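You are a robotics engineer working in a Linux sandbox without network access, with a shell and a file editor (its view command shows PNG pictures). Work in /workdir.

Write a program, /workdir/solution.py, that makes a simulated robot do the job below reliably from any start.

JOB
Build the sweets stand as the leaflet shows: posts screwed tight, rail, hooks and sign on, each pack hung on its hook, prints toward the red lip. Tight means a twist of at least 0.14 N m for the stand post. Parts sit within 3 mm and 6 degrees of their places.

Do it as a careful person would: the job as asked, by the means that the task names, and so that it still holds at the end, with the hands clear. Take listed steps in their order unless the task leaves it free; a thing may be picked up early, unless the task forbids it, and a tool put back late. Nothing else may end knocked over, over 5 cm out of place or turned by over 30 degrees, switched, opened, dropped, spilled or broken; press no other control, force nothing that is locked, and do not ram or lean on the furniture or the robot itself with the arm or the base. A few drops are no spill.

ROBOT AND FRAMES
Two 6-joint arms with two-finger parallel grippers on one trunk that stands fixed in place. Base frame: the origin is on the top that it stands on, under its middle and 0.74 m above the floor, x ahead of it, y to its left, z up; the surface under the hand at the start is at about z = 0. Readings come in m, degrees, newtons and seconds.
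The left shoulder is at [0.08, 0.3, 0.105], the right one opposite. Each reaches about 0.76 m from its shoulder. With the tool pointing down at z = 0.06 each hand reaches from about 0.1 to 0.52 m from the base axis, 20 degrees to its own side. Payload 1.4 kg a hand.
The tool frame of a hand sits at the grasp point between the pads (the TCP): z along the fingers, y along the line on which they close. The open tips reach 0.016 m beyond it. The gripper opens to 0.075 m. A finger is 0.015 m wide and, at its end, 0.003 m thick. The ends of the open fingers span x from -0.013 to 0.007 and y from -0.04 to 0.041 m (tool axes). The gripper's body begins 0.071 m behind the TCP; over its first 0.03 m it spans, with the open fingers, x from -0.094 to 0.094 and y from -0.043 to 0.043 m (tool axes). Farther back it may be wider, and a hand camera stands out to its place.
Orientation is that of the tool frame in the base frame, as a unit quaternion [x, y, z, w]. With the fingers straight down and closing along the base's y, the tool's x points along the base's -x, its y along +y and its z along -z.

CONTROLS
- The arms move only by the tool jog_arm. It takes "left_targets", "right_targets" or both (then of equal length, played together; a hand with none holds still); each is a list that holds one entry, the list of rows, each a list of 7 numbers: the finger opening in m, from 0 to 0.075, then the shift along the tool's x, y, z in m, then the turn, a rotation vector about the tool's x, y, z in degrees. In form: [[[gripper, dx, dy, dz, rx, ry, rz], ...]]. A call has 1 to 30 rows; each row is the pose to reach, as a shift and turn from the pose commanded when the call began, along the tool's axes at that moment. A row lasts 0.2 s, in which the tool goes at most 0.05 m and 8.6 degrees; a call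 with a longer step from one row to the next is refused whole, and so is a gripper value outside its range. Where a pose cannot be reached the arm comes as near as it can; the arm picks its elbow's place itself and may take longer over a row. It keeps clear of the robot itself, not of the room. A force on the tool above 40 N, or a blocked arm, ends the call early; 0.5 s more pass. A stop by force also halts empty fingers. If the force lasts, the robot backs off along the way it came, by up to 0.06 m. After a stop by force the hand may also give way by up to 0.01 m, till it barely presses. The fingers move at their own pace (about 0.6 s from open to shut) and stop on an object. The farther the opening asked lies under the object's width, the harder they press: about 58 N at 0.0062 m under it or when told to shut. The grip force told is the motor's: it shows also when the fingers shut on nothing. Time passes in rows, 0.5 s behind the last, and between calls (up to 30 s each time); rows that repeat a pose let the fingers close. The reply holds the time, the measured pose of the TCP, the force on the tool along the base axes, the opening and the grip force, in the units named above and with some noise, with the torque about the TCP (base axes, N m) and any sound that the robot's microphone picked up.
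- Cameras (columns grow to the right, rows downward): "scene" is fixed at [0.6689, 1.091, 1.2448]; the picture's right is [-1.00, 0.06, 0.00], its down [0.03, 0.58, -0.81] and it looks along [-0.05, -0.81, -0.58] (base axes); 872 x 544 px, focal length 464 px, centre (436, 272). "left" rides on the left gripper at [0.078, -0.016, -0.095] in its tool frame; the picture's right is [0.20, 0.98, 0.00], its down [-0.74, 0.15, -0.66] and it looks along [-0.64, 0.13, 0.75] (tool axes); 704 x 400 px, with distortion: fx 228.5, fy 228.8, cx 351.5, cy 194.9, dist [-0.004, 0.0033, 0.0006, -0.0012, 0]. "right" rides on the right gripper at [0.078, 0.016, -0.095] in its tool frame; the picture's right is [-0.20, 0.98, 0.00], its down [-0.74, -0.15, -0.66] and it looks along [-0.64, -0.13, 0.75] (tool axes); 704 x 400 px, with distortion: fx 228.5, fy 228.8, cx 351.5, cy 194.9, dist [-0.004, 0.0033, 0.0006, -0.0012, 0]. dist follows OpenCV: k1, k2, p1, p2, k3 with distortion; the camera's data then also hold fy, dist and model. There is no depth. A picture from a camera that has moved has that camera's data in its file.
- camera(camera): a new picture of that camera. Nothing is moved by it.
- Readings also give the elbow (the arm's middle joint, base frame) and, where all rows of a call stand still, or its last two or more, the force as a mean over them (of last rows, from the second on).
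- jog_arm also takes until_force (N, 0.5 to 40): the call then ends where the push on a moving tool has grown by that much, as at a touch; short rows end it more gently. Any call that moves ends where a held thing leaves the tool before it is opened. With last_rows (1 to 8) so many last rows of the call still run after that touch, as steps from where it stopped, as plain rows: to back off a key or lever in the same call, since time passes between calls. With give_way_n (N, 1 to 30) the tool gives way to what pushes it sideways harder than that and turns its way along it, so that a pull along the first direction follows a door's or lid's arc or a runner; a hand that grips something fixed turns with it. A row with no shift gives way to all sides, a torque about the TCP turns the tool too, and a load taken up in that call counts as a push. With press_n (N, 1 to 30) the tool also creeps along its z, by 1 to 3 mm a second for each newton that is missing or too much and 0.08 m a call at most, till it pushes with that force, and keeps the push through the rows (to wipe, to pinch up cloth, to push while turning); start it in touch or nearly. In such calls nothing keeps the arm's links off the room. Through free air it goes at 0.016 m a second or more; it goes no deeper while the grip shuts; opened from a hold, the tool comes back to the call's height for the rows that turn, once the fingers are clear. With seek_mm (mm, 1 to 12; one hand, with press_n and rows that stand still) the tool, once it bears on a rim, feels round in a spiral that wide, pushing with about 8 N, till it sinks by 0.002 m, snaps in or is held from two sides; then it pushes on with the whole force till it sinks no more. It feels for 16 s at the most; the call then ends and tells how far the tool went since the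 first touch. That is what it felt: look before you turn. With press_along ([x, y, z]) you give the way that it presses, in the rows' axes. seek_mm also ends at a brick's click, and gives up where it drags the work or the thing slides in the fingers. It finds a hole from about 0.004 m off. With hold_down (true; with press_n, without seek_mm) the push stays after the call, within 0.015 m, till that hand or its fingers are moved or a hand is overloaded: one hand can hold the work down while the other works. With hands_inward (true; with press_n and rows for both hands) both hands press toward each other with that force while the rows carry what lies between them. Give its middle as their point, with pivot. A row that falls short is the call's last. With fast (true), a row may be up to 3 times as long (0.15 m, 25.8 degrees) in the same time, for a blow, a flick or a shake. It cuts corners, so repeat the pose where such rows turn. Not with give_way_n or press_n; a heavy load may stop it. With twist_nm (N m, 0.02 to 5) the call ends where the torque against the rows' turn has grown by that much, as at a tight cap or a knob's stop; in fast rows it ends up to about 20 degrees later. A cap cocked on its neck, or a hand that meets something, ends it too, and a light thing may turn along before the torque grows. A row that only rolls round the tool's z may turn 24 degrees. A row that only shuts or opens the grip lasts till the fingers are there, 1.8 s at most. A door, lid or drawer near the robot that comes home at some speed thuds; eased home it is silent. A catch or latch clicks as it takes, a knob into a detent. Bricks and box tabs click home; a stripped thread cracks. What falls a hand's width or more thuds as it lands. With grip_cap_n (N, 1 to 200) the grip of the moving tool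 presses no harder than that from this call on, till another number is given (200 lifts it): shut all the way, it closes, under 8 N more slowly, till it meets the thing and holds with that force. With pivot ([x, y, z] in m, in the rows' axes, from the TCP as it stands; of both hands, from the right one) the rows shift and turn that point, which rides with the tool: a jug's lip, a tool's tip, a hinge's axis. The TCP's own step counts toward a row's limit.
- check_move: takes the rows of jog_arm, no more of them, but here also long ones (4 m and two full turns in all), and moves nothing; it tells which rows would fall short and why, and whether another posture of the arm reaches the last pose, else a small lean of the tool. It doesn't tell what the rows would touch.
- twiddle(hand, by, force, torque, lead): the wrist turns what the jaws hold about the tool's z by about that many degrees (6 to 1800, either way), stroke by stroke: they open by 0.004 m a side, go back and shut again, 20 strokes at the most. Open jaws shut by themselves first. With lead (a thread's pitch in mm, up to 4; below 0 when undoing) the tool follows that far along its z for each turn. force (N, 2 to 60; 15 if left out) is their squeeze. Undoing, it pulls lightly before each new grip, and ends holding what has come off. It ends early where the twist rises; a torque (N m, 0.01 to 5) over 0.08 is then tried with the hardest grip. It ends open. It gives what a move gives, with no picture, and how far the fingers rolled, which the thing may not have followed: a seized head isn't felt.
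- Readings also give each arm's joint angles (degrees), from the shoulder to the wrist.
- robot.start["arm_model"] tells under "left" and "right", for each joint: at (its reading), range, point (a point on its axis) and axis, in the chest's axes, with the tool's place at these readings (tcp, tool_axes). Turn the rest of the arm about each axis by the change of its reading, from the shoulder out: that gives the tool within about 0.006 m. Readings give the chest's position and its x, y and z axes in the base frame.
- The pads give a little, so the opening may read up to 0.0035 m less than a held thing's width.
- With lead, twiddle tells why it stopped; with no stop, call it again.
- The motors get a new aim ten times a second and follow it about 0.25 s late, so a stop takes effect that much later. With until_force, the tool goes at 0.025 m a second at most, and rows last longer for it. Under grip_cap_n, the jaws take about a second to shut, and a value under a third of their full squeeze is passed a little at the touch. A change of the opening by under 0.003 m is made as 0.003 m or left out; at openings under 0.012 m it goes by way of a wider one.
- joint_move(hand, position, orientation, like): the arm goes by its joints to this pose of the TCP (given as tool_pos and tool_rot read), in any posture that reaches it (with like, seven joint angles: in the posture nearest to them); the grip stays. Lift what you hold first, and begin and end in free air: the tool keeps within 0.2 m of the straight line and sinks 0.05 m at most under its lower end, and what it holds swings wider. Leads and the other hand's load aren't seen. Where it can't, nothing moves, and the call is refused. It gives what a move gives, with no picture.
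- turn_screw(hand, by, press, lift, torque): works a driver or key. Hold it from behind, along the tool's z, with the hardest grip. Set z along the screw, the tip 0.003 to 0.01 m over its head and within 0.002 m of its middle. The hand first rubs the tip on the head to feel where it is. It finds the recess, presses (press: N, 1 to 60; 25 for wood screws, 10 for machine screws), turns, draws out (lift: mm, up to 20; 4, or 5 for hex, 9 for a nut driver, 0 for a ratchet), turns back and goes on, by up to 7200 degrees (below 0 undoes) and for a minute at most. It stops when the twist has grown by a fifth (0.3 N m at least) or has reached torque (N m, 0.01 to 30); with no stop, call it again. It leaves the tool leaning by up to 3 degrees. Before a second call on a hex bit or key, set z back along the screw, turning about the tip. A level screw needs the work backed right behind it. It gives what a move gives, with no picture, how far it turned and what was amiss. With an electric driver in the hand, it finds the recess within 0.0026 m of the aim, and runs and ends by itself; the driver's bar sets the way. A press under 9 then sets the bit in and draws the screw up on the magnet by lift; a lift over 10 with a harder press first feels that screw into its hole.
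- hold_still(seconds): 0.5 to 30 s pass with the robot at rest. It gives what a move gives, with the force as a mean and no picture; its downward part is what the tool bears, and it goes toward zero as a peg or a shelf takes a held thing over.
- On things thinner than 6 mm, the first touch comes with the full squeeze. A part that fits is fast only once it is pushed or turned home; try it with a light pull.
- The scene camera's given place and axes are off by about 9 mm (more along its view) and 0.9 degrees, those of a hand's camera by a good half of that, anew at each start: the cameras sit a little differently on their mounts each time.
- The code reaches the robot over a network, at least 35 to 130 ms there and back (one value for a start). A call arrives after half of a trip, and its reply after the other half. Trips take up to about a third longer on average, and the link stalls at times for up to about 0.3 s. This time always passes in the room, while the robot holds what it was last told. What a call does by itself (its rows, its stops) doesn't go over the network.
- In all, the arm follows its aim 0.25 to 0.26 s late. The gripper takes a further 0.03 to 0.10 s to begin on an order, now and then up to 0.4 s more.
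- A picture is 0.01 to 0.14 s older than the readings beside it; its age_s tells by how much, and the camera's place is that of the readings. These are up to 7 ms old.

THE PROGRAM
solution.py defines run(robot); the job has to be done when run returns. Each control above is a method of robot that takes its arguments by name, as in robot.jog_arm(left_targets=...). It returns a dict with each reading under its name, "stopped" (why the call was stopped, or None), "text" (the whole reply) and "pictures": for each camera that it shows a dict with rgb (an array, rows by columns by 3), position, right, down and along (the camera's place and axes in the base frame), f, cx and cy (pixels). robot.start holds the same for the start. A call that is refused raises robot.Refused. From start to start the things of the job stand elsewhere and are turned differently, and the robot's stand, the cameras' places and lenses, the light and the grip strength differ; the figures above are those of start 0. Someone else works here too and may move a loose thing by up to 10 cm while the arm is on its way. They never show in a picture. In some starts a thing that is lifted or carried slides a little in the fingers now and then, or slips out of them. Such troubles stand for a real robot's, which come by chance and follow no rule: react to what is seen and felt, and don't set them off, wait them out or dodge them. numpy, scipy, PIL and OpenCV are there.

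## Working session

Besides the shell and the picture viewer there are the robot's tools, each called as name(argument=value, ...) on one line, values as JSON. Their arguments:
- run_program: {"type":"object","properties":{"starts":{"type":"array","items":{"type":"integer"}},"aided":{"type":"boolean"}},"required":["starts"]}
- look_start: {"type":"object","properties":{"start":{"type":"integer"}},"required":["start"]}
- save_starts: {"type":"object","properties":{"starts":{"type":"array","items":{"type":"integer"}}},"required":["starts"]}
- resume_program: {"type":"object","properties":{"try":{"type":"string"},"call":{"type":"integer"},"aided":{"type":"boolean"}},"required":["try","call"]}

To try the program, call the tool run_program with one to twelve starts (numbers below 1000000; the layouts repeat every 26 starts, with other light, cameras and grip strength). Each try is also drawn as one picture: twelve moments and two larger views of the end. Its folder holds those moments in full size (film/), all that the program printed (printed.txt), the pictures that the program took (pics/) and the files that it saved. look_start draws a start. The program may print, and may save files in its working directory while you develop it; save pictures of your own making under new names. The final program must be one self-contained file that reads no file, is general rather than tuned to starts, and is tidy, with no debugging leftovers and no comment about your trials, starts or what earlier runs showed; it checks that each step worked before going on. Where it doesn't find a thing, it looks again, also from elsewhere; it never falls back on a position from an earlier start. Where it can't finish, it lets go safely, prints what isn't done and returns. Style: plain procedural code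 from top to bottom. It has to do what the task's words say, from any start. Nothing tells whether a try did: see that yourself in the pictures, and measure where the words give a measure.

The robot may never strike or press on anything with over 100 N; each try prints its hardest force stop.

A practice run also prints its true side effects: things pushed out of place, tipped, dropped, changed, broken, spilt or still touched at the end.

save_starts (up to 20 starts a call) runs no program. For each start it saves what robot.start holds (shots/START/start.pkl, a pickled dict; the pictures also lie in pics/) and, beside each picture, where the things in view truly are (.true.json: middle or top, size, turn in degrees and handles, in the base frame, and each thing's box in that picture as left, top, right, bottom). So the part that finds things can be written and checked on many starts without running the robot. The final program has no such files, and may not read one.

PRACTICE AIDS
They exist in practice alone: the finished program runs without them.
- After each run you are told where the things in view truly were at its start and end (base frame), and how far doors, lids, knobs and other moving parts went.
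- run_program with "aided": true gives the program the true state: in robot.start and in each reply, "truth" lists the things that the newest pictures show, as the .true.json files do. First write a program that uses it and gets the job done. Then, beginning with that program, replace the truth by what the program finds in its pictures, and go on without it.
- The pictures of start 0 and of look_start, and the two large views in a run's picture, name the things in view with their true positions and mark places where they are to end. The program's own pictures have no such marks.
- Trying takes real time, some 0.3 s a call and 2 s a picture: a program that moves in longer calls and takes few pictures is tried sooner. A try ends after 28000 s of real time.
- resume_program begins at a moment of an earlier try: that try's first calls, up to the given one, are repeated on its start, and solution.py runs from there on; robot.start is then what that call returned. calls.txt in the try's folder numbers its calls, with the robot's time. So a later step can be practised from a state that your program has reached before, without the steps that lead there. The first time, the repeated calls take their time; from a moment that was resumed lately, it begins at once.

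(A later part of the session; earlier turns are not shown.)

run_program(starts=[29,30,31,32,33,34,35,36,37,38,39,40], aided=true)

```text
start 29: the program ran to its end; ended at 879 s after 592 calls; force stops 0; side effects: none; picture: runs/049_start29/film.png
truly, at the start (base frame, m): hook rail middle [0.325, -0.034, 0.016], turned 89.0 degrees; header sign middle [0.4, -0.034, 0.037], turned 91.0 degrees; display hook middle [0.362, 0.211, 0.028], turned 90.0 degrees; haw flakes pack middle [0.27, -0.279, 0.056], turned 94.0 degrees; display hook middle [0.362, 0.266, 0.028], turned 90.0 degrees; mint drops pack middle [0.355, -0.369, 0.056], turned 87.0 degrees; display hook middle [0.277, 0.211, 0.028], turned 90.0 degrees; ginger candy pack middle [0.27, -0.369, 0.056], turned 92.0 degrees; display hook middle [0.277, 0.266, 0.028], turned 90.0 degrees; plum candy pack middle [0.355, -0.279, 0.056], turned 85.0 degrees; stand post middle [0.17, -0.279, 0.072], turned 90.0 degrees; stand post middle [0.17, 0.211, 0.072], turned 90.0 degrees; hook block middle [0.293, 0.238, 0.017], turned 90.0 degrees; spice box middle [0.355, 0.517, 0.035], turned 87.0 degrees; sesame paste jar middle [0.235, 0.52, 0.033], turned 94.0 degrees; sweets stand board middle [0.285, -0.034, 0.004], turned 90.0 degrees
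truly, at the end (base frame, m): hook rail middle [0.198, -0.036, 0.122], turned 90.0 degrees; header sign middle [0.197, -0.035, 0.159], turned 90.0 degrees; haw flakes pack middle [0.238, -0.153, 0.101], turned 90.0 degrees; mint drops pack middle [0.238, -0.075, 0.102], turned 90.0 degrees; display hook middle [0.226, -0.075, 0.13], turned 90.0 degrees; ginger candy pack middle [0.238, 0.004, 0.101], turned 91.0 degrees; display hook middle [0.226, -0.153, 0.13], turned 90.0 degrees; hook block middle [0.292, 0.238, 0.017], turned 90.0 degrees; spice box middle [0.355, 0.517, 0.035], turned 87.0 degrees; sesame paste jar middle [0.235, 0.52, 0.033], turned 94.0 degrees; sweets stand board middle [0.285, -0.035, 0.004], turned 90.0 degrees; stand foot middle [0.224, -0.035, 0.019], turned 90.0 degrees; tea box middle [0.365, 0.62, 0.038], turned 96.0 degrees; chilli paste jar middle [0.245, 0.62, 0.037], turned 86.0 degrees; bag tray middle [0.145, -0.625, 0.022], turned 90.0 degrees
Trouble: the right hand did not get down to the green pack

start 30: the program ran to its end; ended at 826 s after 565 calls; force stops 0; side effects: none; picture: runs/049_start30/film.png
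truly, at the start (base frame, m): hook rail middle [0.325, -0.034, 0.016], turned 89.0 degrees; header sign middle [0.4, -0.034, 0.037], turned 91.0 degrees; display hook middle [0.362, 0.211, 0.028], turned 90.0 degrees; haw flakes pack middle [0.27, -0.279, 0.056], turned 94.0 degrees; display hook middle [0.362, 0.266, 0.028], turned 90.0 degrees; mint drops pack middle [0.355, -0.369, 0.056], turned 87.0 degrees; display hook middle [0.277, 0.211, 0.028], turned 90.0 degrees; ginger candy pack middle [0.27, -0.369, 0.056], turned 92.0 degrees; display hook middle [0.277, 0.266, 0.028], turned 90.0 degrees; plum candy pack middle [0.355, -0.279, 0.056], turned 85.0 degrees; stand post middle [0.17, -0.279, 0.072], turned 90.0 degrees; stand post middle [0.17, 0.211, 0.072], turned 90.0 degrees; hook block middle [0.293, 0.238, 0.017], turned 90.0 degrees; spice box middle [0.355, 0.517, 0.035], turned 87.0 degrees; sesame paste jar middle [0.235, 0.52, 0.033], turned 94.0 degrees; sweets stand board middle [0.285, -0.034, 0.004], turned 90.0 degrees
truly, at the end (base frame, m): hook rail middle [0.197, -0.034, 0.122], turned 90.0 degrees; header sign middle [0.197, -0.035, 0.159], turned 90.0 degrees; display hook middle [0.225, 0.083, 0.13], turned 90.0 degrees; haw flakes pack middle [0.237, -0.152, 0.101], turned 90.0 degrees; display hook middle [0.225, -0.073, 0.13], turned 90.0 degrees; mint drops pack middle [0.238, -0.074, 0.102], turned 90.0 degrees; display hook middle [0.225, 0.005, 0.13], turned 90.0 degrees; ginger candy pack middle [0.236, 0.005, 0.102], turned 90.0 degrees; display hook middle [0.225, -0.151, 0.13], turned 90.0 degrees; stand post middle [0.198, -0.2, 0.082], turned 96.0 degrees; stand post middle [0.198, 0.13, 0.082], turned 94.0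 degrees; hook block middle [0.291, 0.238, 0.017], turned 90.0 degrees; spice box middle [0.355, 0.517, 0.035], turned 87.0 degrees; sesame paste jar middle [0.235, 0.52, 0.033], turned 94.0 degrees; sweets stand board middle [0.285, -0.035, 0.004], turned 90.0 degrees; stand foot middle [0.224, -0.035, 0.019], turned 90.0 degrees

start 31: the program ran to its end; ended at 818 s after 521 calls; force stops 0; side effects: none; picture: runs/049_start31/film.png
truly, at the start (base frame, m): hook rail middle [0.325, -0.034, 0.016], turned 89.0 degrees; header sign middle [0.4, -0.034, 0.037], turned 91.0 degrees; display hook middle [0.362, 0.211, 0.028], turned 90.0 degrees; haw flakes pack middle [0.27, -0.279, 0.056], turned 94.0 degrees; display hook middle [0.362, 0.266, 0.028], turned 90.0 degrees; mint drops pack middle [0.355, -0.369, 0.056], turned 87.0 degrees; ginger candy pack middle [0.27, -0.369, 0.056], turned 92.0 degrees; plum candy pack middle [0.355, -0.279, 0.056], turned 85.0 degrees; stand post middle [0.17, -0.279, 0.072], turned 89.0 degrees; hook block middle [0.293, 0.239, 0.017], turned 90.0 degrees; spice box middle [0.355, 0.517, 0.035], turned 87.0 degrees; sesame paste jar middle [0.235, 0.52, 0.033], turned 94.0 degrees; sweets stand board middle [0.285, -0.034, 0.004], turned 90.0 degrees; stand foot middle [0.225, -0.034, 0.019], turned 90.0 degrees; tea box middle [0.365, 0.62, 0.038], turned 96.0 degrees; bag tray middle [0.145, -0.625, 0.022], turned 90.0 degrees
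truly, at the end (base frame, m): hook rail middle [0.198, -0.035, 0.122], turned 90.0 degrees; header sign middle [0.197, -0.035, 0.159], turned 90.0 degrees; display hook middle [0.226, 0.005, 0.13], turned 90.0 degrees; haw flakes pack middle [0.237, -0.152, 0.101], turned 90.0 degrees; display hook middle [0.226, 0.082, 0.13], turned 90.0 degrees; mint drops pack middle [0.238, -0.074, 0.101], turned 90.0 degrees; display hook middle [0.226, -0.074, 0.13], turned 90.0 degrees; ginger candy pack middle [0.238, 0.005, 0.101], turned 90.0 degrees; display hook middle [0.226, -0.152, 0.13], turned 90.0 degrees; plum candy pack middle [0.238, 0.082, 0.102], turned 90.0 degrees; stand post middle [0.198, -0.2, 0.082], turned 91.0 degrees; stand post middle [0.198, 0.13, 0.082], turned 94.0 degrees; hook block middle [0.292, 0.238, 0.017], turned 90.0 degrees; spice box middle [0.355, 0.517, 0.035], turned 87.0 degrees; sesame paste jar middle [0.235, 0.52, 0.033], turned 94.0 degrees; sweets stand board middle [0.285, -0.035, 0.004], turned 90.0 degrees

start 32: the program ran to its end; ended at 858 s after 596 calls; force stops 0; side effects: none; picture: runs/049_start32/film.png
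truly, at the start (base frame, m): hook rail middle [0.325, -0.034, 0.016], turned 89.0 degrees; header sign middle [0.4, -0.034, 0.037], turned 91.0 degrees; display hook middle [0.362, 0.211, 0.028], turned 90.0 degrees; haw flakes pack middle [0.27, -0.279, 0.056], turned 94.0 degrees; display hook middle [0.362, 0.266, 0.028], turned 90.0 degrees; mint drops pack middle [0.355, -0.369, 0.056], turned 87.0 degrees; ginger candy pack middle [0.27, -0.369, 0.056], turned 92.0 degrees; plum candy pack middle [0.355, -0.279, 0.056], turned 85.0 degrees; stand post middle [0.17, -0.279, 0.072], turned 90.0 degrees; stand post middle [0.17, 0.211, 0.072], turned 90.0 degrees; hook block middle [0.293, 0.238, 0.017], turned 90.0 degrees; spice box middle [0.355, 0.517, 0.035], turned 87.0 degrees; sesame paste jar middle [0.235, 0.52, 0.033], turned 94.0 degrees; sweets stand board middle [0.285, -0.034, 0.004], turned 90.0 degrees; stand foot middle [0.225, -0.034, 0.019], turned 90.0 degrees; tea box middle [0.365, 0.62, 0.038], turned 96.0 degrees
truly, at the end (base frame, m): hook rail middle [0.198, -0.035, 0.122], turned 90.0 degrees; header sign middle [0.197, -0.034, 0.159], turned 90.0 degrees; display hook middle [0.226, 0.082, 0.13], turned 90.0 degrees; haw flakes pack middle [0.237, -0.153, 0.102], turned 91.0 degrees; display hook middle [0.226, 0.004, 0.13], turned 90.0 degrees; mint drops pack middle [0.237, -0.074, 0.101], turned 90.0 degrees; display hook middle [0.226, -0.074, 0.13], turned 90.0 degrees; ginger candy pack middle [0.237, 0.005, 0.101], turned 90.0 degrees; display hook middle [0.226, -0.153, 0.13], turned 90.0 degrees; plum candy pack middle [0.238, 0.082, 0.101], turned 90.0 degrees; stand post middle [0.198, -0.2, 0.082], turned 97.0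 degrees; stand post middle [0.197, 0.13, 0.082], turned 110.0 degrees; hook block middle [0.292, 0.238, 0.017], turned 90.0 degrees; spice box middle [0.355, 0.517, 0.035], turned 87.0 degrees; sesame paste jar middle [0.235, 0.52, 0.033], turned 94.0 degrees; sweets stand board middle [0.285, -0.035, 0.004], turned 90.0 degrees
Trouble: the post 1 is not where the hand reached for it
Trouble: the post 1 is not where the hand reached for it

start 33: the program ran to its end; ended at 806 s after 550 calls; force stops 0; side effects: none; picture: runs/049_start33/film.png
truly, at the start (base frame, m): hook rail middle [0.325, -0.034, 0.016], turned 89.0 degrees; header sign middle [0.4, -0.034, 0.037], turned 91.0 degrees; display hook middle [0.362, 0.211, 0.028], turned 90.0 degrees; haw flakes pack middle [0.27, -0.279, 0.056], turned 94.0 degrees; display hook middle [0.362, 0.266, 0.028], turned 90.0 degrees; mint drops pack middle [0.355, -0.369, 0.056], turned 87.0 degrees; display hook middle [0.277, 0.211, 0.028], turned 90.0 degrees; ginger candy pack middle [0.27, -0.369, 0.056], turned 92.0 degrees; display hook middle [0.277, 0.266, 0.028], turned 90.0 degrees; plum candy pack middle [0.355, -0.279, 0.056], turned 85.0 degrees; stand post middle [0.17, -0.279, 0.072], turned 90.0 degrees; stand post middle [0.17, 0.211, 0.072], turned 90.0 degrees; hook block middle [0.293, 0.239, 0.017], turned 90.0 degrees; spice box middle [0.355, 0.517, 0.035], turned 87.0 degrees; sesame paste jar middle [0.235, 0.52, 0.033], turned 94.0 degrees; sweets stand board middle [0.285, -0.034, 0.004], turned 90.0 degrees
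truly, at the end (base frame, m): hook rail middle [0.198, -0.035, 0.122], turned 90.0 degrees; header sign middle [0.197, -0.034, 0.159], turned 90.0 degrees; display hook middle [0.225, 0.083, 0.13], turned 90.0 degrees; haw flakes pack middle [0.237, -0.152, 0.101], turned 90.0 degrees; display hook middle [0.225, 0.004, 0.13], turned 90.0 degrees; mint drops pack middle [0.237, -0.074, 0.102], turned 90.0 degrees; display hook middle [0.225, -0.074, 0.13], turned 90.0 degrees; ginger candy pack middle [0.237, 0.004, 0.102], turned 90.0 degrees; display hook middle [0.226, -0.152, 0.13], turned 90.0 degrees; plum candy pack middle [0.237, 0.083, 0.101], turned 90.0 degrees; stand post middle [0.198, -0.2, 0.082], turned 97.0 degrees; stand post middle [0.198, 0.13, 0.082], turned 82.0 degrees; hook block middle [0.292, 0.238, 0.017], turned 90.0 degrees; spice box middle [0.355, 0.517, 0.035], turned 87.0 degrees; sesame paste jar middle [0.235, 0.52, 0.033], turned 94.0 degrees; sweets stand board middle [0.285, -0.035, 0.004], turned 90.0 degrees

start 34: the program ran to its end; ended at 865 s after 583 calls; force stops 0; side effects: none; picture: runs/049_start34/film.png
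truly, at the start (base frame, m): hook rail middle [0.325, -0.034, 0.016], turned 89.0 degrees; header sign middle [0.4, -0.034, 0.037], turned 91.0 degrees; display hook middle [0.362, 0.211, 0.028], turned 90.0 degrees; haw flakes pack middle [0.27, -0.279, 0.056], turned 94.0 degrees; display hook middle [0.362, 0.266, 0.028], turned 90.0 degrees; mint drops pack middle [0.355, -0.369, 0.056], turned 87.0 degrees; ginger candy pack middle [0.27, -0.369, 0.056], turned 92.0 degrees; plum candy pack middle [0.355, -0.279, 0.056], turned 85.0 degrees; stand post middle [0.17, -0.279, 0.072], turned 90.0 degrees; stand post middle [0.17, 0.211, 0.072], turned 90.0 degrees; hook block middle [0.293, 0.238, 0.017], turned 90.0 degrees; spice box middle [0.355, 0.517, 0.035], turned 87.0 degrees; sesame paste jar middle [0.235, 0.52, 0.033], turned 94.0 degrees; sweets stand board middle [0.285, -0.034, 0.004], turned 90.0 degrees; stand foot middle [0.225, -0.034, 0.019], turned 90.0 degrees; tea box middle [0.365, 0.62, 0.038], turned 96.0 degrees
truly, at the end (base frame, m): hook rail middle [0.199, -0.034, 0.122], turned 90.0 degrees; header sign middle [0.197, -0.034, 0.159], turned 90.0 degrees; display hook middle [0.227, 0.006, 0.13], turned 90.0 degrees; haw flakes pack middle [0.237, -0.151, 0.101], turned 90.0 degrees; display hook middle [0.227, 0.083, 0.13], turned 90.0 degrees; mint drops pack middle [0.239, -0.073, 0.101], turned 89.0 degrees; display hook middle [0.226, -0.073, 0.13], turned 90.0 degrees; ginger candy pack middle [0.239, 0.005, 0.102], turned 90.0 degrees; display hook middle [0.226, -0.151, 0.13], turned 90.0 degrees; plum candy pack middle [0.239, 0.083, 0.101], turned 90.0 degrees; stand post middle [0.198, -0.199, 0.082], turned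 89.0 degrees; stand post middle [0.198, 0.131, 0.082], turned 109.0 degrees; hook block middle [0.292, 0.238, 0.017], turned 90.0 degrees; spice box middle [0.355, 0.517, 0.035], turned 87.0 degrees; sesame paste jar middle [0.235, 0.52, 0.033], turned 94.0 degrees; sweets stand board middle [0.285, -0.034, 0.004], turned 90.0 degrees
Trouble: the post 1 is not where the hand reached for it
Trouble: the stand is not where the hand went

start 35: the program ran to its end; ended at 840 s after 587 calls; force stops 0; side effects: none; picture: runs/049_start35/film.png
truly, at the start (base frame, m): hook rail middle [0.325, -0.034, 0.016], turned 89.0 degrees; header sign middle [0.4, -0.034, 0.037], turned 91.0 degrees; display hook middle [0.362, 0.211, 0.028], turned 90.0 degrees; haw flakes pack middle [0.27, -0.279, 0.056], turned 94.0 degrees; display hook middle [0.362, 0.266, 0.028], turned 90.0 degrees; mint drops pack middle [0.355, -0.369, 0.056], turned 87.0 degrees; display hook middle [0.277, 0.211, 0.028], turned 90.0 degrees; ginger candy pack middle [0.27, -0.369, 0.056], turned 92.0 degrees; display hook middle [0.277, 0.266, 0.028], turned 90.0 degrees; plum candy pack middle [0.355, -0.279, 0.056], turned 85.0 degrees; stand post middle [0.17, 0.211, 0.072], turned 90.0 degrees; hook block middle [0.293, 0.238, 0.017], turned 90.0 degrees; spice box middle [0.355, 0.517, 0.035], turned 87.0 degrees; sesame paste jar middle [0.235, 0.52, 0.033], turned 94.0 degrees; sweets stand board middle [0.285, -0.034, 0.004], turned 90.0 degrees; stand foot middle [0.225, -0.034, 0.019], turned 90.0 degrees
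truly, at the end (base frame, m): hook rail middle [0.198, -0.036, 0.122], turned 90.0 degrees; header sign middle [0.197, -0.036, 0.159], turned 90.0 degrees; display hook middle [0.226, 0.081, 0.13], turned 90.0 degrees; haw flakes pack middle [0.238, -0.153, 0.101], turned 90.0 degrees; mint drops pack middle [0.237, -0.074, 0.102], turned 90.0 degrees; stand post middle [0.198, 0.13, 0.082], turned 97.0 degrees; hook block middle [0.292, 0.238, 0.017], turned 90.0 degrees; spice box middle [0.355, 0.517, 0.035], turned 87.0 degrees; sesame paste jar middle [0.235, 0.52, 0.033], turned 94.0 degrees; sweets stand board middle [0.285, -0.035, 0.004], turned 90.0 degrees; stand foot middle [0.224, -0.035, 0.019], turned 90.0 degrees; tea box middle [0.365, 0.62, 0.038], turned 96.0 degrees; chilli paste jar middle [0.245, 0.62, 0.037], turned 86.0 degrees; bag tray middle [0.145, -0.625, 0.022], turned 90.0 degrees
Trouble: the sign did not go onto the pins

start 36: the program ran to its end; ended at 947 s after 642 calls; force stops 0; side effects: none; picture: runs/049_start36/film.png
truly, at the start (base frame, m): hook rail middle [0.325, -0.034, 0.016], turned 89.0 degrees; header sign middle [0.4, -0.034, 0.037], turned 91.0 degrees; display hook middle [0.362, 0.211, 0.028], turned 90.0 degrees; haw flakes pack middle [0.27, -0.279, 0.056], turned 94.0 degrees; display hook middle [0.362, 0.266, 0.028], turned 90.0 degrees; mint drops pack middle [0.355, -0.369, 0.056], turned 87.0 degrees; display hook middle [0.277, 0.211, 0.028], turned 90.0 degrees; ginger candy pack middle [0.27, -0.369, 0.056], turned 92.0 degrees; display hook middle [0.277, 0.266, 0.028], turned 90.0 degrees; plum candy pack middle [0.355, -0.279, 0.056], turned 85.0 degrees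; stand post middle [0.17, 0.211, 0.072], turned 90.0 degrees; hook block middle [0.293, 0.238, 0.017], turned 90.0 degrees; spice box middle [0.355, 0.517, 0.035], turned 87.0 degrees; sesame paste jar middle [0.235, 0.52, 0.033], turned 94.0 degrees; sweets stand board middle [0.285, -0.034, 0.004], turned 90.0 degrees; stand foot middle [0.225, -0.034, 0.019], turned 90.0 degrees
truly, at the end (base frame, m): hook rail middle [0.198, -0.034, 0.122], turned 90.0 degrees; header sign middle [0.197, -0.035, 0.159], turned 90.0 degrees; display hook middle [0.225, 0.082, 0.13], turned 90.0 degrees; haw flakes pack middle [0.237, -0.152, 0.101], turned 90.0 degrees; mint drops pack middle [0.237, -0.074, 0.102], turned 89.0 degrees; stand post middle [0.198, 0.13, 0.082], turned 102.0 degrees; hook block middle [0.292, 0.238, 0.017], turned 90.0 degrees; spice box middle [0.355, 0.517, 0.035], turned 87.0 degrees; sesame paste jar middle [0.235, 0.52, 0.033], turned 94.0 degrees; sweets stand board middle [0.285, -0.035, 0.004], turned 90.0 degrees; stand foot middle [0.224, -0.035, 0.019], turned 90.0 degrees; tea box middle [0.365, 0.62, 0.038], turned 96.0 degrees; chilli paste jar middle [0.245, 0.62, 0.037], turned 86.0 degrees; bag tray middle [0.145, -0.625, 0.022], turned 90.0 degrees
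Trouble: the stand is not where the hand went
Trouble: the stand is not where the hand went
Trouble: the sign is not in the hand as it should be
Trouble: the sign is not in the hand as it should be

start 37: the program ran to its end; ended at 870 s after 561 calls; force stops 0; side effects: none; picture: runs/049_start37/film.png
truly, at the start (base frame, m): hook rail middle [0.325, -0.034, 0.016], turned 89.0 degrees; header sign middle [0.4, -0.034, 0.037], turned 91.0 degrees; display hook middle [0.362, 0.211, 0.028], turned 90.0 degrees; haw flakes pack middle [0.27, -0.279, 0.056], turned 94.0 degrees; display hook middle [0.362, 0.266, 0.028], turned 90.0 degrees; mint drops pack middle [0.355, -0.369, 0.056], turned 87.0 degrees; display hook middle [0.277, 0.211, 0.028], turned 90.0 degrees; ginger candy pack middle [0.27, -0.369, 0.056], turned 92.0 degrees; display hook middle [0.277, 0.266, 0.028], turned 90.0 degrees; plum candy pack middle [0.355, -0.279, 0.056], turned 85.0 degrees; stand post middle [0.17, -0.279, 0.072], turned 90.0 degrees; stand post middle [0.17, 0.211, 0.072], turned 90.0 degrees; hook block middle [0.293, 0.238, 0.017], turned 90.0 degrees; spice box middle [0.355, 0.517, 0.035], turned 87.0 degrees; sesame paste jar middle [0.235, 0.52, 0.033], turned 94.0 degrees; sweets stand board middle [0.285, -0.034, 0.004], turned 90.0 degrees
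truly, at the end (base frame, m): hook rail middle [0.198, -0.036, 0.122], turned 90.0 degrees; header sign middle [0.198, -0.036, 0.159], turned 90.0 degrees; display hook middle [0.226, 0.081, 0.13], turned 90.0 degrees; haw flakes pack middle [0.237, -0.153, 0.101], turned 90.0 degrees; display hook middle [0.226, -0.076, 0.13], turned 90.0 degrees; mint drops pack middle [0.238, -0.076, 0.102], turned 90.0 degrees; display hook middle [0.226, 0.002, 0.13], turned 90.0 degrees; ginger candy pack middle [0.238, 0.002, 0.102], turned 90.0 degrees; display hook middle [0.226, -0.153, 0.13], turned 90.0 degrees; stand post middle [0.198, -0.2, 0.082], turned 104.0 degrees; stand post middle [0.198, 0.13, 0.082], turned 90.0 degrees; hook block middle [0.292, 0.237, 0.017], turned 90.0 degrees; spice box middle [0.355, 0.517, 0.035], turned 87.0 degrees; sesame paste jar middle [0.235, 0.52, 0.033], turned 94.0 degrees; sweets stand board middle [0.285, -0.035, 0.004], turned 90.0 degrees; stand foot middle [0.224, -0.035, 0.019], turned 90.0 degrees

start 38: the program ran to its end; ended at 831 s after 532 calls; force stops 0; side effects: none; picture: runs/049_start38/film.png
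truly, at the start (base frame, m): hook rail middle [0.325, -0.034, 0.016], turned 89.0 degrees; header sign middle [0.4, -0.034, 0.037], turned 91.0 degrees; display hook middle [0.362, 0.211, 0.028], turned 90.0 degrees; haw flakes pack middle [0.27, -0.279, 0.056], turned 94.0 degrees; display hook middle [0.362, 0.266, 0.028], turned 90.0 degrees; mint drops pack middle [0.355, -0.369, 0.056], turned 87.0 degrees; ginger candy pack middle [0.27, -0.369, 0.056], turned 92.0 degrees; display hook middle [0.277, 0.266, 0.028], turned 90.0 degrees; plum candy pack middle [0.355, -0.279, 0.056], turned 85.0 degrees; stand post middle [0.17, -0.279, 0.072], turned 90.0 degrees; hook block middle [0.293, 0.238, 0.017], turned 90.0 degrees; spice box middle [0.355, 0.517, 0.035], turned 87.0 degrees; sesame paste jar middle [0.235, 0.52, 0.033], turned 94.0 degrees; sweets stand board middle [0.285, -0.034, 0.004], turned 90.0 degrees; stand foot middle [0.225, -0.034, 0.019], turned 90.0 degrees; tea box middle [0.365, 0.62, 0.038], turned 96.0 degrees
truly, at the end (base frame, m): hook rail middle [0.198, -0.034, 0.122], turned 90.0 degrees; header sign middle [0.198, -0.036, 0.159], turned 90.0 degrees; display hook middle [0.226, 0.005, 0.13], turned 90.0 degrees; haw flakes pack middle [0.238, -0.152, 0.101], turned 91.0 degrees; display hook middle [0.227, 0.082, 0.13], turned 90.0 degrees; mint drops pack middle [0.237, -0.073, 0.102], turned 90.0 degrees; display hook middle [0.226, -0.074, 0.13], turned 90.0 degrees; ginger candy pack middle [0.238, 0.005, 0.101], turned 90.0 degrees; display hook middle [0.226, -0.152, 0.13], turned 90.0 degrees; plum candy pack middle [0.237, 0.082, 0.101], turned 90.0 degrees; stand post middle [0.198, -0.2, 0.082], turned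 102.0 degrees; stand post middle [0.198, 0.13, 0.082], turned 85.0 degrees; hook block middle [0.292, 0.238, 0.017], turned 90.0 degrees; spice box middle [0.355, 0.517, 0.035], turned 87.0 degrees; sesame paste jar middle [0.235, 0.52, 0.033], turned 94.0 degrees; sweets stand board middle [0.285, -0.035, 0.004], turned 90.0 degrees

start 39: the program ran to its end; ended at 875 s after 576 calls; force stops 0; side effects: none; picture: runs/049_start39/film.png
truly, at the start (base frame, m): hook rail middle [0.325, -0.034, 0.016], turned 89.0 degrees; header sign middle [0.4, -0.034, 0.037], turned 91.0 degrees; display hook middle [0.362, 0.211, 0.028], turned 90.0 degrees; haw flakes pack middle [0.27, -0.279, 0.056], turned 94.0 degrees; display hook middle [0.362, 0.266, 0.028], turned 90.0 degrees; mint drops pack middle [0.355, -0.369, 0.056], turned 87.0 degrees; ginger candy pack middle [0.27, -0.369, 0.056], turned 92.0 degrees; display hook middle [0.277, 0.266, 0.028], turned 90.0 degrees; plum candy pack middle [0.355, -0.279, 0.056], turned 85.0 degrees; stand post middle [0.17, -0.279, 0.072], turned 90.0 degrees; stand post middle [0.17, 0.211, 0.072], turned 90.0 degrees; hook block middle [0.293, 0.238, 0.017], turned 90.0 degrees; spice box middle [0.355, 0.517, 0.035], turned 87.0 degrees; sesame paste jar middle [0.235, 0.52, 0.033], turned 94.0 degrees; sweets stand board middle [0.285, -0.034, 0.004], turned 90.0 degrees; stand foot middle [0.225, -0.034, 0.019], turned 90.0 degrees
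truly, at the end (base frame, m): hook rail middle [0.198, -0.034, 0.122], turned 90.0 degrees; header sign middle [0.198, -0.035, 0.159], turned 90.0 degrees; display hook middle [0.226, 0.004, 0.13], turned 90.0 degrees; haw flakes pack middle [0.237, -0.152, 0.101], turned 90.0 degrees; display hook middle [0.226, 0.082, 0.13], turned 90.0 degrees; mint drops pack middle [0.238, -0.073, 0.102], turned 90.0 degrees; display hook middle [0.226, -0.073, 0.13], turned 90.0 degrees; ginger candy pack middle [0.238, 0.004, 0.102], turned 90.0 degrees; display hook middle [0.226, -0.152, 0.13], turned 90.0 degrees; plum candy pack middle [0.237, 0.082, 0.101], turned 90.0 degrees; stand post middle [0.198, -0.2, 0.082], turned 114.0 degrees; stand post middle [0.198, 0.13, 0.082], turned 93.0 degrees; hook block middle [0.292, 0.238, 0.017], turned 90.0 degrees; spice box middle [0.355, 0.517, 0.035], turned 87.0 degrees; sesame paste jar middle [0.235, 0.52, 0.033], turned 94.0 degrees; sweets stand board middle [0.285, -0.035, 0.004], turned 90.0 degrees

start 40: the program ran to its end; ended at 888 s after 562 calls; force stops 0; side effects: none; picture: runs/049_start40/film.png
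truly, at the start (base frame, m): hook rail middle [0.325, -0.034, 0.016], turned 89.0 degrees; header sign middle [0.4, -0.034, 0.037], turned 91.0 degrees; display hook middle [0.362, 0.211, 0.028], turned 90.0 degrees; haw flakes pack middle [0.27, -0.279, 0.056], turned 94.0 degrees; display hook middle [0.362, 0.266, 0.028], turned 90.0 degrees; mint drops pack middle [0.355, -0.369, 0.056], turned 87.0 degrees; ginger candy pack middle [0.27, -0.369, 0.056], turned 92.0 degrees; plum candy pack middle [0.355, -0.279, 0.056], turned 85.0 degrees; stand post middle [0.17, -0.279, 0.072], turned 90.0 degrees; stand post middle [0.17, 0.211, 0.072], turned 90.0 degrees; hook block middle [0.293, 0.238, 0.017], turned 90.0 degrees; spice box middle [0.355, 0.517, 0.035], turned 87.0 degrees; sesame paste jar middle [0.235, 0.52, 0.033], turned 94.0 degrees; sweets stand board middle [0.285, -0.034, 0.004], turned 90.0 degrees; stand foot middle [0.225, -0.034, 0.019], turned 90.0 degrees; tea box middle [0.365, 0.62, 0.038], turned 96.0 degrees
truly, at the end (base frame, m): hook rail middle [0.197, -0.035, 0.122], turned 90.0 degrees; header sign middle [0.196, -0.035, 0.159], turned 90.0 degrees; display hook middle [0.225, 0.082, 0.13], turned 90.0 degrees; haw flakes pack middle [0.237, -0.152, 0.101], turned 90.0 degrees; display hook middle [0.225, 0.005, 0.13], turned 90.0 degrees; mint drops pack middle [0.236, -0.074, 0.101], turned 90.0 degrees; display hook middle [0.225, -0.074, 0.13], turned 90.0 degrees; ginger candy pack middle [0.235, 0.005, 0.101], turned 90.0 degrees; display hook middle [0.225, -0.152, 0.13], turned 90.0 degrees; plum candy pack middle [0.237, 0.082, 0.101], turned 90.0 degrees; stand post middle [0.198, -0.2, 0.082], turned 114.0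 degrees; stand post middle [0.197, 0.13, 0.082], turned 78.0 degrees; hook block middle [0.292, 0.237, 0.017], turned 90.0 degrees; spice box middle [0.355, 0.517, 0.035], turned 87.0 degrees; sesame paste jar middle [0.235, 0.52, 0.033], turned 94.0 degrees; sweets stand board middle [0.285, -0.035, 0.004], turned 90.0 degrees
```

```bash
cd /workdir/dev; cp -r src src_bak5; for s in 32 34; do echo == $s; grep -B4 "TROUBLE" ../runs/049_start$s/log.txt | grep -v label | sed 's/\[(.*//' | cut -c1-170; done
```

```text
== 32
[138] o33 r fot:0.96/0 ral:1.00/0 sin:0.97/0 pur:1.00/0 yel:0.90/1 gre:1.00/0 red:0.94/0 po1:0.88/0 |
[140] o34 r fot:0.93/0 ral:1.00/0 sin:1.00/0 pur:0.96/0 yel:0.82/0 gre:0.94/0 red:0.94/1 *po1:0.80/0 |
[142] TROUBLE the post 1 is not where the hand reached for it 
--
[153] o37 r fot:0.97/1 ral:1.00/0 sin:1.00/0 pur:0.97/0 yel:0.82/0 gre:0.91/0 red:0.93/1 *po1:0.92/0 |
[155] TROUBLE the post 1 is not where the hand reached for it 
== 34
[29] o12 r fot:0.97/3 ral:1.00/1 sin:1.00/0 pur:1.00/1 yel:0.97/1 gre:0.93/0 red:0.94/0 po2:0.84/4 |
[30] CHECKPOINT step1
[30] FETCH post 1 left (-0.6 -1.1 88.0 155.9 90.0 -0.0) pitch 0
[34] o13 l fot:0.94/2 ral:1.00/0 sin:1.00/1 ho1:1.00/0 ho2:1.00/1 ho3:0.93/1 ho4:1.00/0 *po1:0.85/1 |
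[36] TROUBLE the post 1 is not where the hand reached for it 
--
[226] inhand rail (2.9 0.3 20.8 122.2 -121.7 -10.9) 
[227] o52 r ral:0.92/0 sin:1.00/0 | fot:0.13/0
[227] inhand rail (2.9 0.3 20.9 122.2 -121.8 -10.8) 
[233] o53 l fot:0.89/0 po1:1.00/1 ho1:1.00/2 ho2:1.00/0 ho3:1.00/0 |
[235] TROUBLE the stand is not where the hand went 
```

```bash
cd /workdir/dev; for s in 36; do echo == $s; grep -B9 "TROUBLE" ../runs/049_start$s/log.txt | grep -v label | sed 's/\[(.*//' | cut -c1-170; done
```

```text
== 36
[212] jog_arm {'grip_cap_n': 200} []
[212] width 0.0297
[215] o50 r fot:0.75/9 ral:0.96/2 sin:1.00/0 po2:0.66/1 ho4:1.00/1 |
[215] inhand rail (2.3 0.2 21.4 -121.9 -122.0 10.5) 
[220] o51 r ral:1.00/0 sin:1.00/1 ho4:1.00/0 | fot:0.16/0
[220] inhand rail (2.4 0.2 21.2 -121.9 -121.9 10.5) 
[221] o52 r ral:1.00/0 sin:1.00/0 ho4:1.00/0 | fot:0.14/0
[221] inhand rail (2.6 0.2 21.1 -121.9 -121.9 10.5) 
[227] o53 l fot:1.00/0 po2:1.00/1 ho1:0.93/0 ho2:1.00/0 ho3:1.00/0 |
[229] TROUBLE the stand is not where the hand went 
--
[230] o54 r ral:1.00/0 sin:0.77/4 pur:0.87/1 gre:0.93/2 |
[230] inhand rail (2.8 0.2 20.9 -121.9 -122.0 10.4) 
[237] o55 r ral:0.99/0 sin:1.00/1 ho4:1.00/0 | fot:0.23/0
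[237] inhand rail (2.8 0.2 20.8 -121.8 -121.9 10.5) 
[238] o56 r ral:0.99/0 sin:1.00/0 ho4:1.00/0 | fot:0.19/0
[238] inhand rail (2.8 0.2 20.8 -121.8 -121.9 10.5) 
[246] o57 l fot:1.00/0 po2:1.00/1 ho1:1.00/1 ho2:0.89/0 ho3:1.00/0 |
[248] TROUBLE the stand is not where the hand went 
--
[434] o99 r sin:0.86/3 po2:0.79/1 ho1:0.75/0 ho4:0.74/0 | fot:0.54/6
[436] o100 r fot:0.61/4 sin:0.92/3 po2:0.76/1 ho1:0.70/0 ho4:0.85/2 |
[439] grasp off (0.1 -0.8 0.3 0.1 -0.0 -0.4)
[440] jog_arm {'grip_cap_n': 200} []
[440] width 0.0024
[442] o101 r fot:0.63/3 po2:0.88/1 ho1:0.72/1 ho4:0.83/0 | sin:0.38/8
[442] inhand sign (12.5 -11.7 47.4 116.5 -116.4 -20.5) 
[443] o102 r fot:0.66/2 po2:0.78/0 ho1:0.77/0 ho4:0.76/0 | sin:0.44/2
[443] inhand sign (12.5 -11.7 47.4 116.5 -116.4 -20.5) 
[445] TROUBLE the sign is not in the hand as it should be 
[445] CHECKPOINT trouble445
[446] o103 r fot:0.68/2 po2:0.79/1 ho1:0.76/0 ho4:0.79/0 | sin:0.47/2
[446] inhand sign (12.5 -11.7 47.4 116.5 -116.4 -20.5) 
[447] o104 r fot:0.66/2 po2:0.74/1 ho1:0.75/0 ho4:0.79/0 | sin:0.46/1
[447] inhand sign (12.5 -11.7 47.5 116.5 -116.4 -20.5) 
[449] TROUBLE the sign is not in the hand as it should be 
```

```bash
cd /workdir/dev; cat mont.py; python - <<'E'
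import cv2,numpy as np
I=[cv2.resize(cv2.imread(f'/workdir/runs/049_start{s}/o{n:03d}.jpg'),(880,500),interpolation=cv2.INTER_AREA) for s,n in ((36,51),(36,101),(32,34),(34,13))]
cv2.imwrite('/workdir/v/a.png',np.vstack([np.hstack(I[:2]),np.hstack(I[2:])]))
E
```

```text
#!/usr/bin/env python
"""mont.py run n1 n2 ... : montage of overlays -> v/a.png ; env Z=1 gives centre crops"""
import cv2,numpy as np,sys,glob,os
d=glob.glob('/workdir/runs/'+sys.argv[1])[0];I=[]
for i in sys.argv[2:]:
    im=cv2.imread(f'{d}/o{int(i):03d}.jpg')
    im=im[250:650,352:1056] if os.environ.get('Z') else cv2.resize(im,(704,400),interpolation=cv2.INTER_AREA)
    im=np.ascontiguousarray(im);cv2.putText(im,i,(5,20),0,.7,(0,255,255),2);I.append(im)
if len(I)%2:I.append(I[0]*0)
cv2.imwrite('/workdir/v/a.png',np.vstack([np.hstack(I[i:i+2]) for i in range(0,len(I),2)]))
```

View /workdir/v/a.png

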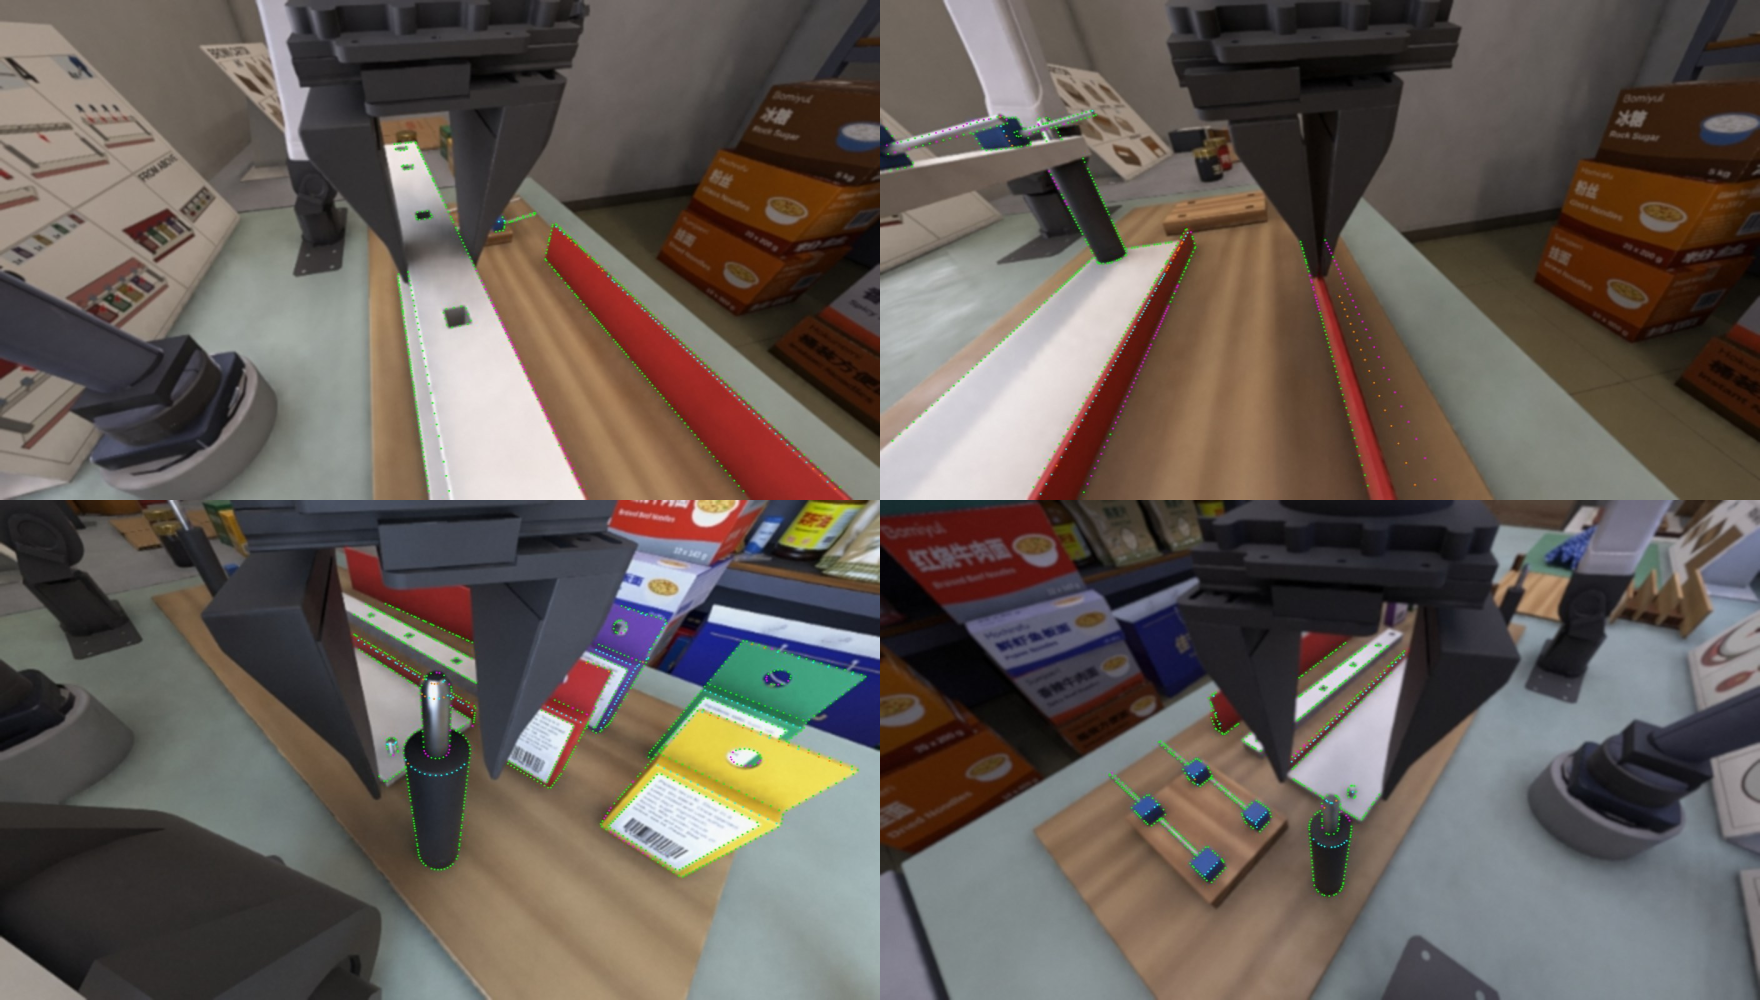

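```bash
cd /workdir/dev; W=220 ./lg 049_start36 436 500 | grep -v "^\[[0-9]*\] off" | sed 's/\(TROUBLE[^[]*\).*\(.header si[^)]*)\).*/\1 \2/' | head -40; grep -A3 -B3 "sign did not" ../runs/049_start35/log.txt | cut -c1-100
```

```text
[436] o100 r fot:0.61/4 sin:0.92/3 po2:0.76/1 ho1:0.70/0 ho4:0.85/2 |
[439] grasp off (0.1 -0.8 0.3 0.1 -0.0 -0.4)
[440] jog_arm {'grip_cap_n': 200} []
[440] width 0.0024
[442] o101 r fot:0.63/3 po2:0.88/1 ho1:0.72/1 ho4:0.83/0 | sin:0.38/8
[442] inhand sign (12.5 -11.7 47.4 116.5 -116.4 -20.5) [('header si', [0.4, -0.036, 0.038], 90.0, 4)]
[443] o102 r fot:0.66/2 po2:0.78/0 ho1:0.77/0 ho4:0.76/0 | sin:0.44/2
[443] inhand sign (12.5 -11.7 47.4 116.5 -116.4 -20.5) [('header si', [0.4, -0.036, 0.038], 90.0, 4)]
[445] TROUBLE the sign is not in the hand as it should be  'header si', [0.4, -0.036, 0.038], 90.0, 4)
[446] o103 r fot:0.68/2 po2:0.79/1 ho1:0.76/0 ho4:0.79/0 | sin:0.47/2
[446] inhand sign (12.5 -11.7 47.4 116.5 -116.4 -20.5) [('header si', [0.4, -0.036, 0.038], 90.0, 4)]
[447] o104 r fot:0.66/2 po2:0.74/1 ho1:0.75/0 ho4:0.79/0 | sin:0.46/1
[447] inhand sign (12.5 -11.7 47.5 116.5 -116.4 -20.5) [('header si', [0.4, -0.036, 0.038], 90.0, 4)]
[449] TROUBLE the sign is not in the hand as it should be  'header si', [0.4, -0.036, 0.038], 90.0, 4)
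[453] SLID sign (np.float64(0.8984752087475141), np.float64(0.9186046511627907)) 0.8836507242812722 0.9069767441860465 (4.8 5.4 -23.2 4.7 -4.2 -0.7)
[453] o105 r sin:0.88/13 po2:0.70/4 ho1:0.77/0 ho4:0.77/2 | fot:0.49/5
[456] o106 r fot:0.59/3 sin:1.00/7 po2:0.74/1 ho1:0.76/0 ho4:0.89/1 |
[460] PUT (1.7 3.6 11.5 1.3 -1.0 -0.1) [-1.2 -0.1  7.5]
[463] o107 r fot:0.81/3 sin:0.92/1 po2:0.81/0 ho1:0.84/5 ho4:0.77/2 |
[463] FETCH sign right (-11.7 -4.3 49.5 -116.4 116.4 20.5) pitch 20
[469] o108 r fot:0.64/5 sin:0.90/3 po2:0.75/2 ho1:0.76/0 ho4:0.76/1 |
[473] o109 r fot:0.68/5 sin:0.99/1 po2:0.79/0 ho1:0.74/0 ho4:0.89/0 |
[475] o110 r sin:0.91/1 po2:0.64/1 ho1:0.66/0 ho4:0.82/1 | fot:0.51/3
[476] grasp off (0.4 0.3 -0.1 0.1 -0.1 0.0)
[477] jog_arm {'grip_cap_n': 200} []
[477] width 0.0024
[479] o111 r sin:0.93/2 po2:0.82/4 ho1:0.68/0 ho4:0.84/2 | fot:0.55/8
[479] inhand sign (13.0 -11.7 48.3 117.3 -116.1 -20.4) [('header si', [0.412, -0.047, 0.062], 88.0, 1)]
[484] o112 r fot:0.98/0 ral:1.00/4 sin:0.94/2 | po2:0.30/0 ho1:0.27/0 ho3:0.35/0 ho4:0.37/0
[484] inhand sign (13.2 -11.7 48.8 117.4 -116.4 -19.9) [('header si', [0.197, -0.035, 0.195], 90.0, 1)]
[487] o113 r fot:0.99/1 ral:0.84/4 sin:0.91/1 ho1:0.91/0 ho3:0.97/0 ho4:1.00/0 | po2:0.45/1
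[487] inhand sign (13.2 -11.8 49.1 117.5 -116.5 -19.5) [('header si', [0.196, -0.035, 0.18], 90.0, 0)]
[488] ease 16 [[-1.4, 0.4, 17.2], [-0.3, 0.4, 16.4]] [1.3 2.2 1.8]
[489] ease 12 [[0.2, -0.3, 14.2], [0.2, -0.3, 13.3]] [1.7 1.4 0.8]
[490] ease 7 [[-0.3, 0.3, 9.4], [0.4, 0.3, 7.5]] [1.6 3.4 1.7]
[491] ease 2 [[1.1, 0.3, 3.0], [0.6, 0.3, 3.0]] [-0.1  0.6  0.7]
[492] ease -1 [[-0.6, 0.6, 2.1], [0.4, 0.6, 1.1]] [2.2 1.7 1. ]
[493] SLID sign (np.float64(0.41970569976379973), np.float64(0.46987951807228917)) 0.8020486615681247 0.8354430379746836 (-0.8 0.4 -1.5 0.5 1.0 0.3)
[493] o114 r fot:0.99/2 ral:0.61/3 sin:0.80/3 po2:0.64/0 ho1:0.70/1 ho3:0.89/2 ho4:1.00/0 |
[493] inhand sign (13.3 -11.0 50.8 117.2 -116.5 -17.8) [('hook rail', [0.198, -0.034, 0.122], 90.0, 0), ('header si', [0.197, -0.035, 0.16], 90.0, 1)]
[411] o93 r fot:1.00/1 sin:0.90/2 po2:0.81/0 ho2:0.97/0 ho3:0.84/0 | ral:0.46/3
[411] inhand sign (8.9 -11.3 47.7 118.9 -119.2 -15.2) [('hook rail', [0.198, -0.036, 0.122], 90.0, 0
[411] DOWN [[-2.8, 1.1, 8.2], [1.3, 1.4, -4.9]]
[413] TROUBLE the sign did not go onto the pins [('hook rail', [0.198, -0.036, 0.122], 90.0, 0), ('h
[413] CHECKPOINT trouble413
[416] o94 r fot:1.00/0 sin:0.95/2 po2:0.64/0 ho2:0.83/0 ho3:0.84/0 ho4:1.00/0 | ral:0.29/2
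[416] inhand sign (9.2 -11.5 47.2 118.9 -118.8 -16.1) [('header si', [0.196, -0.037, 0.187], 90.0, 0
```

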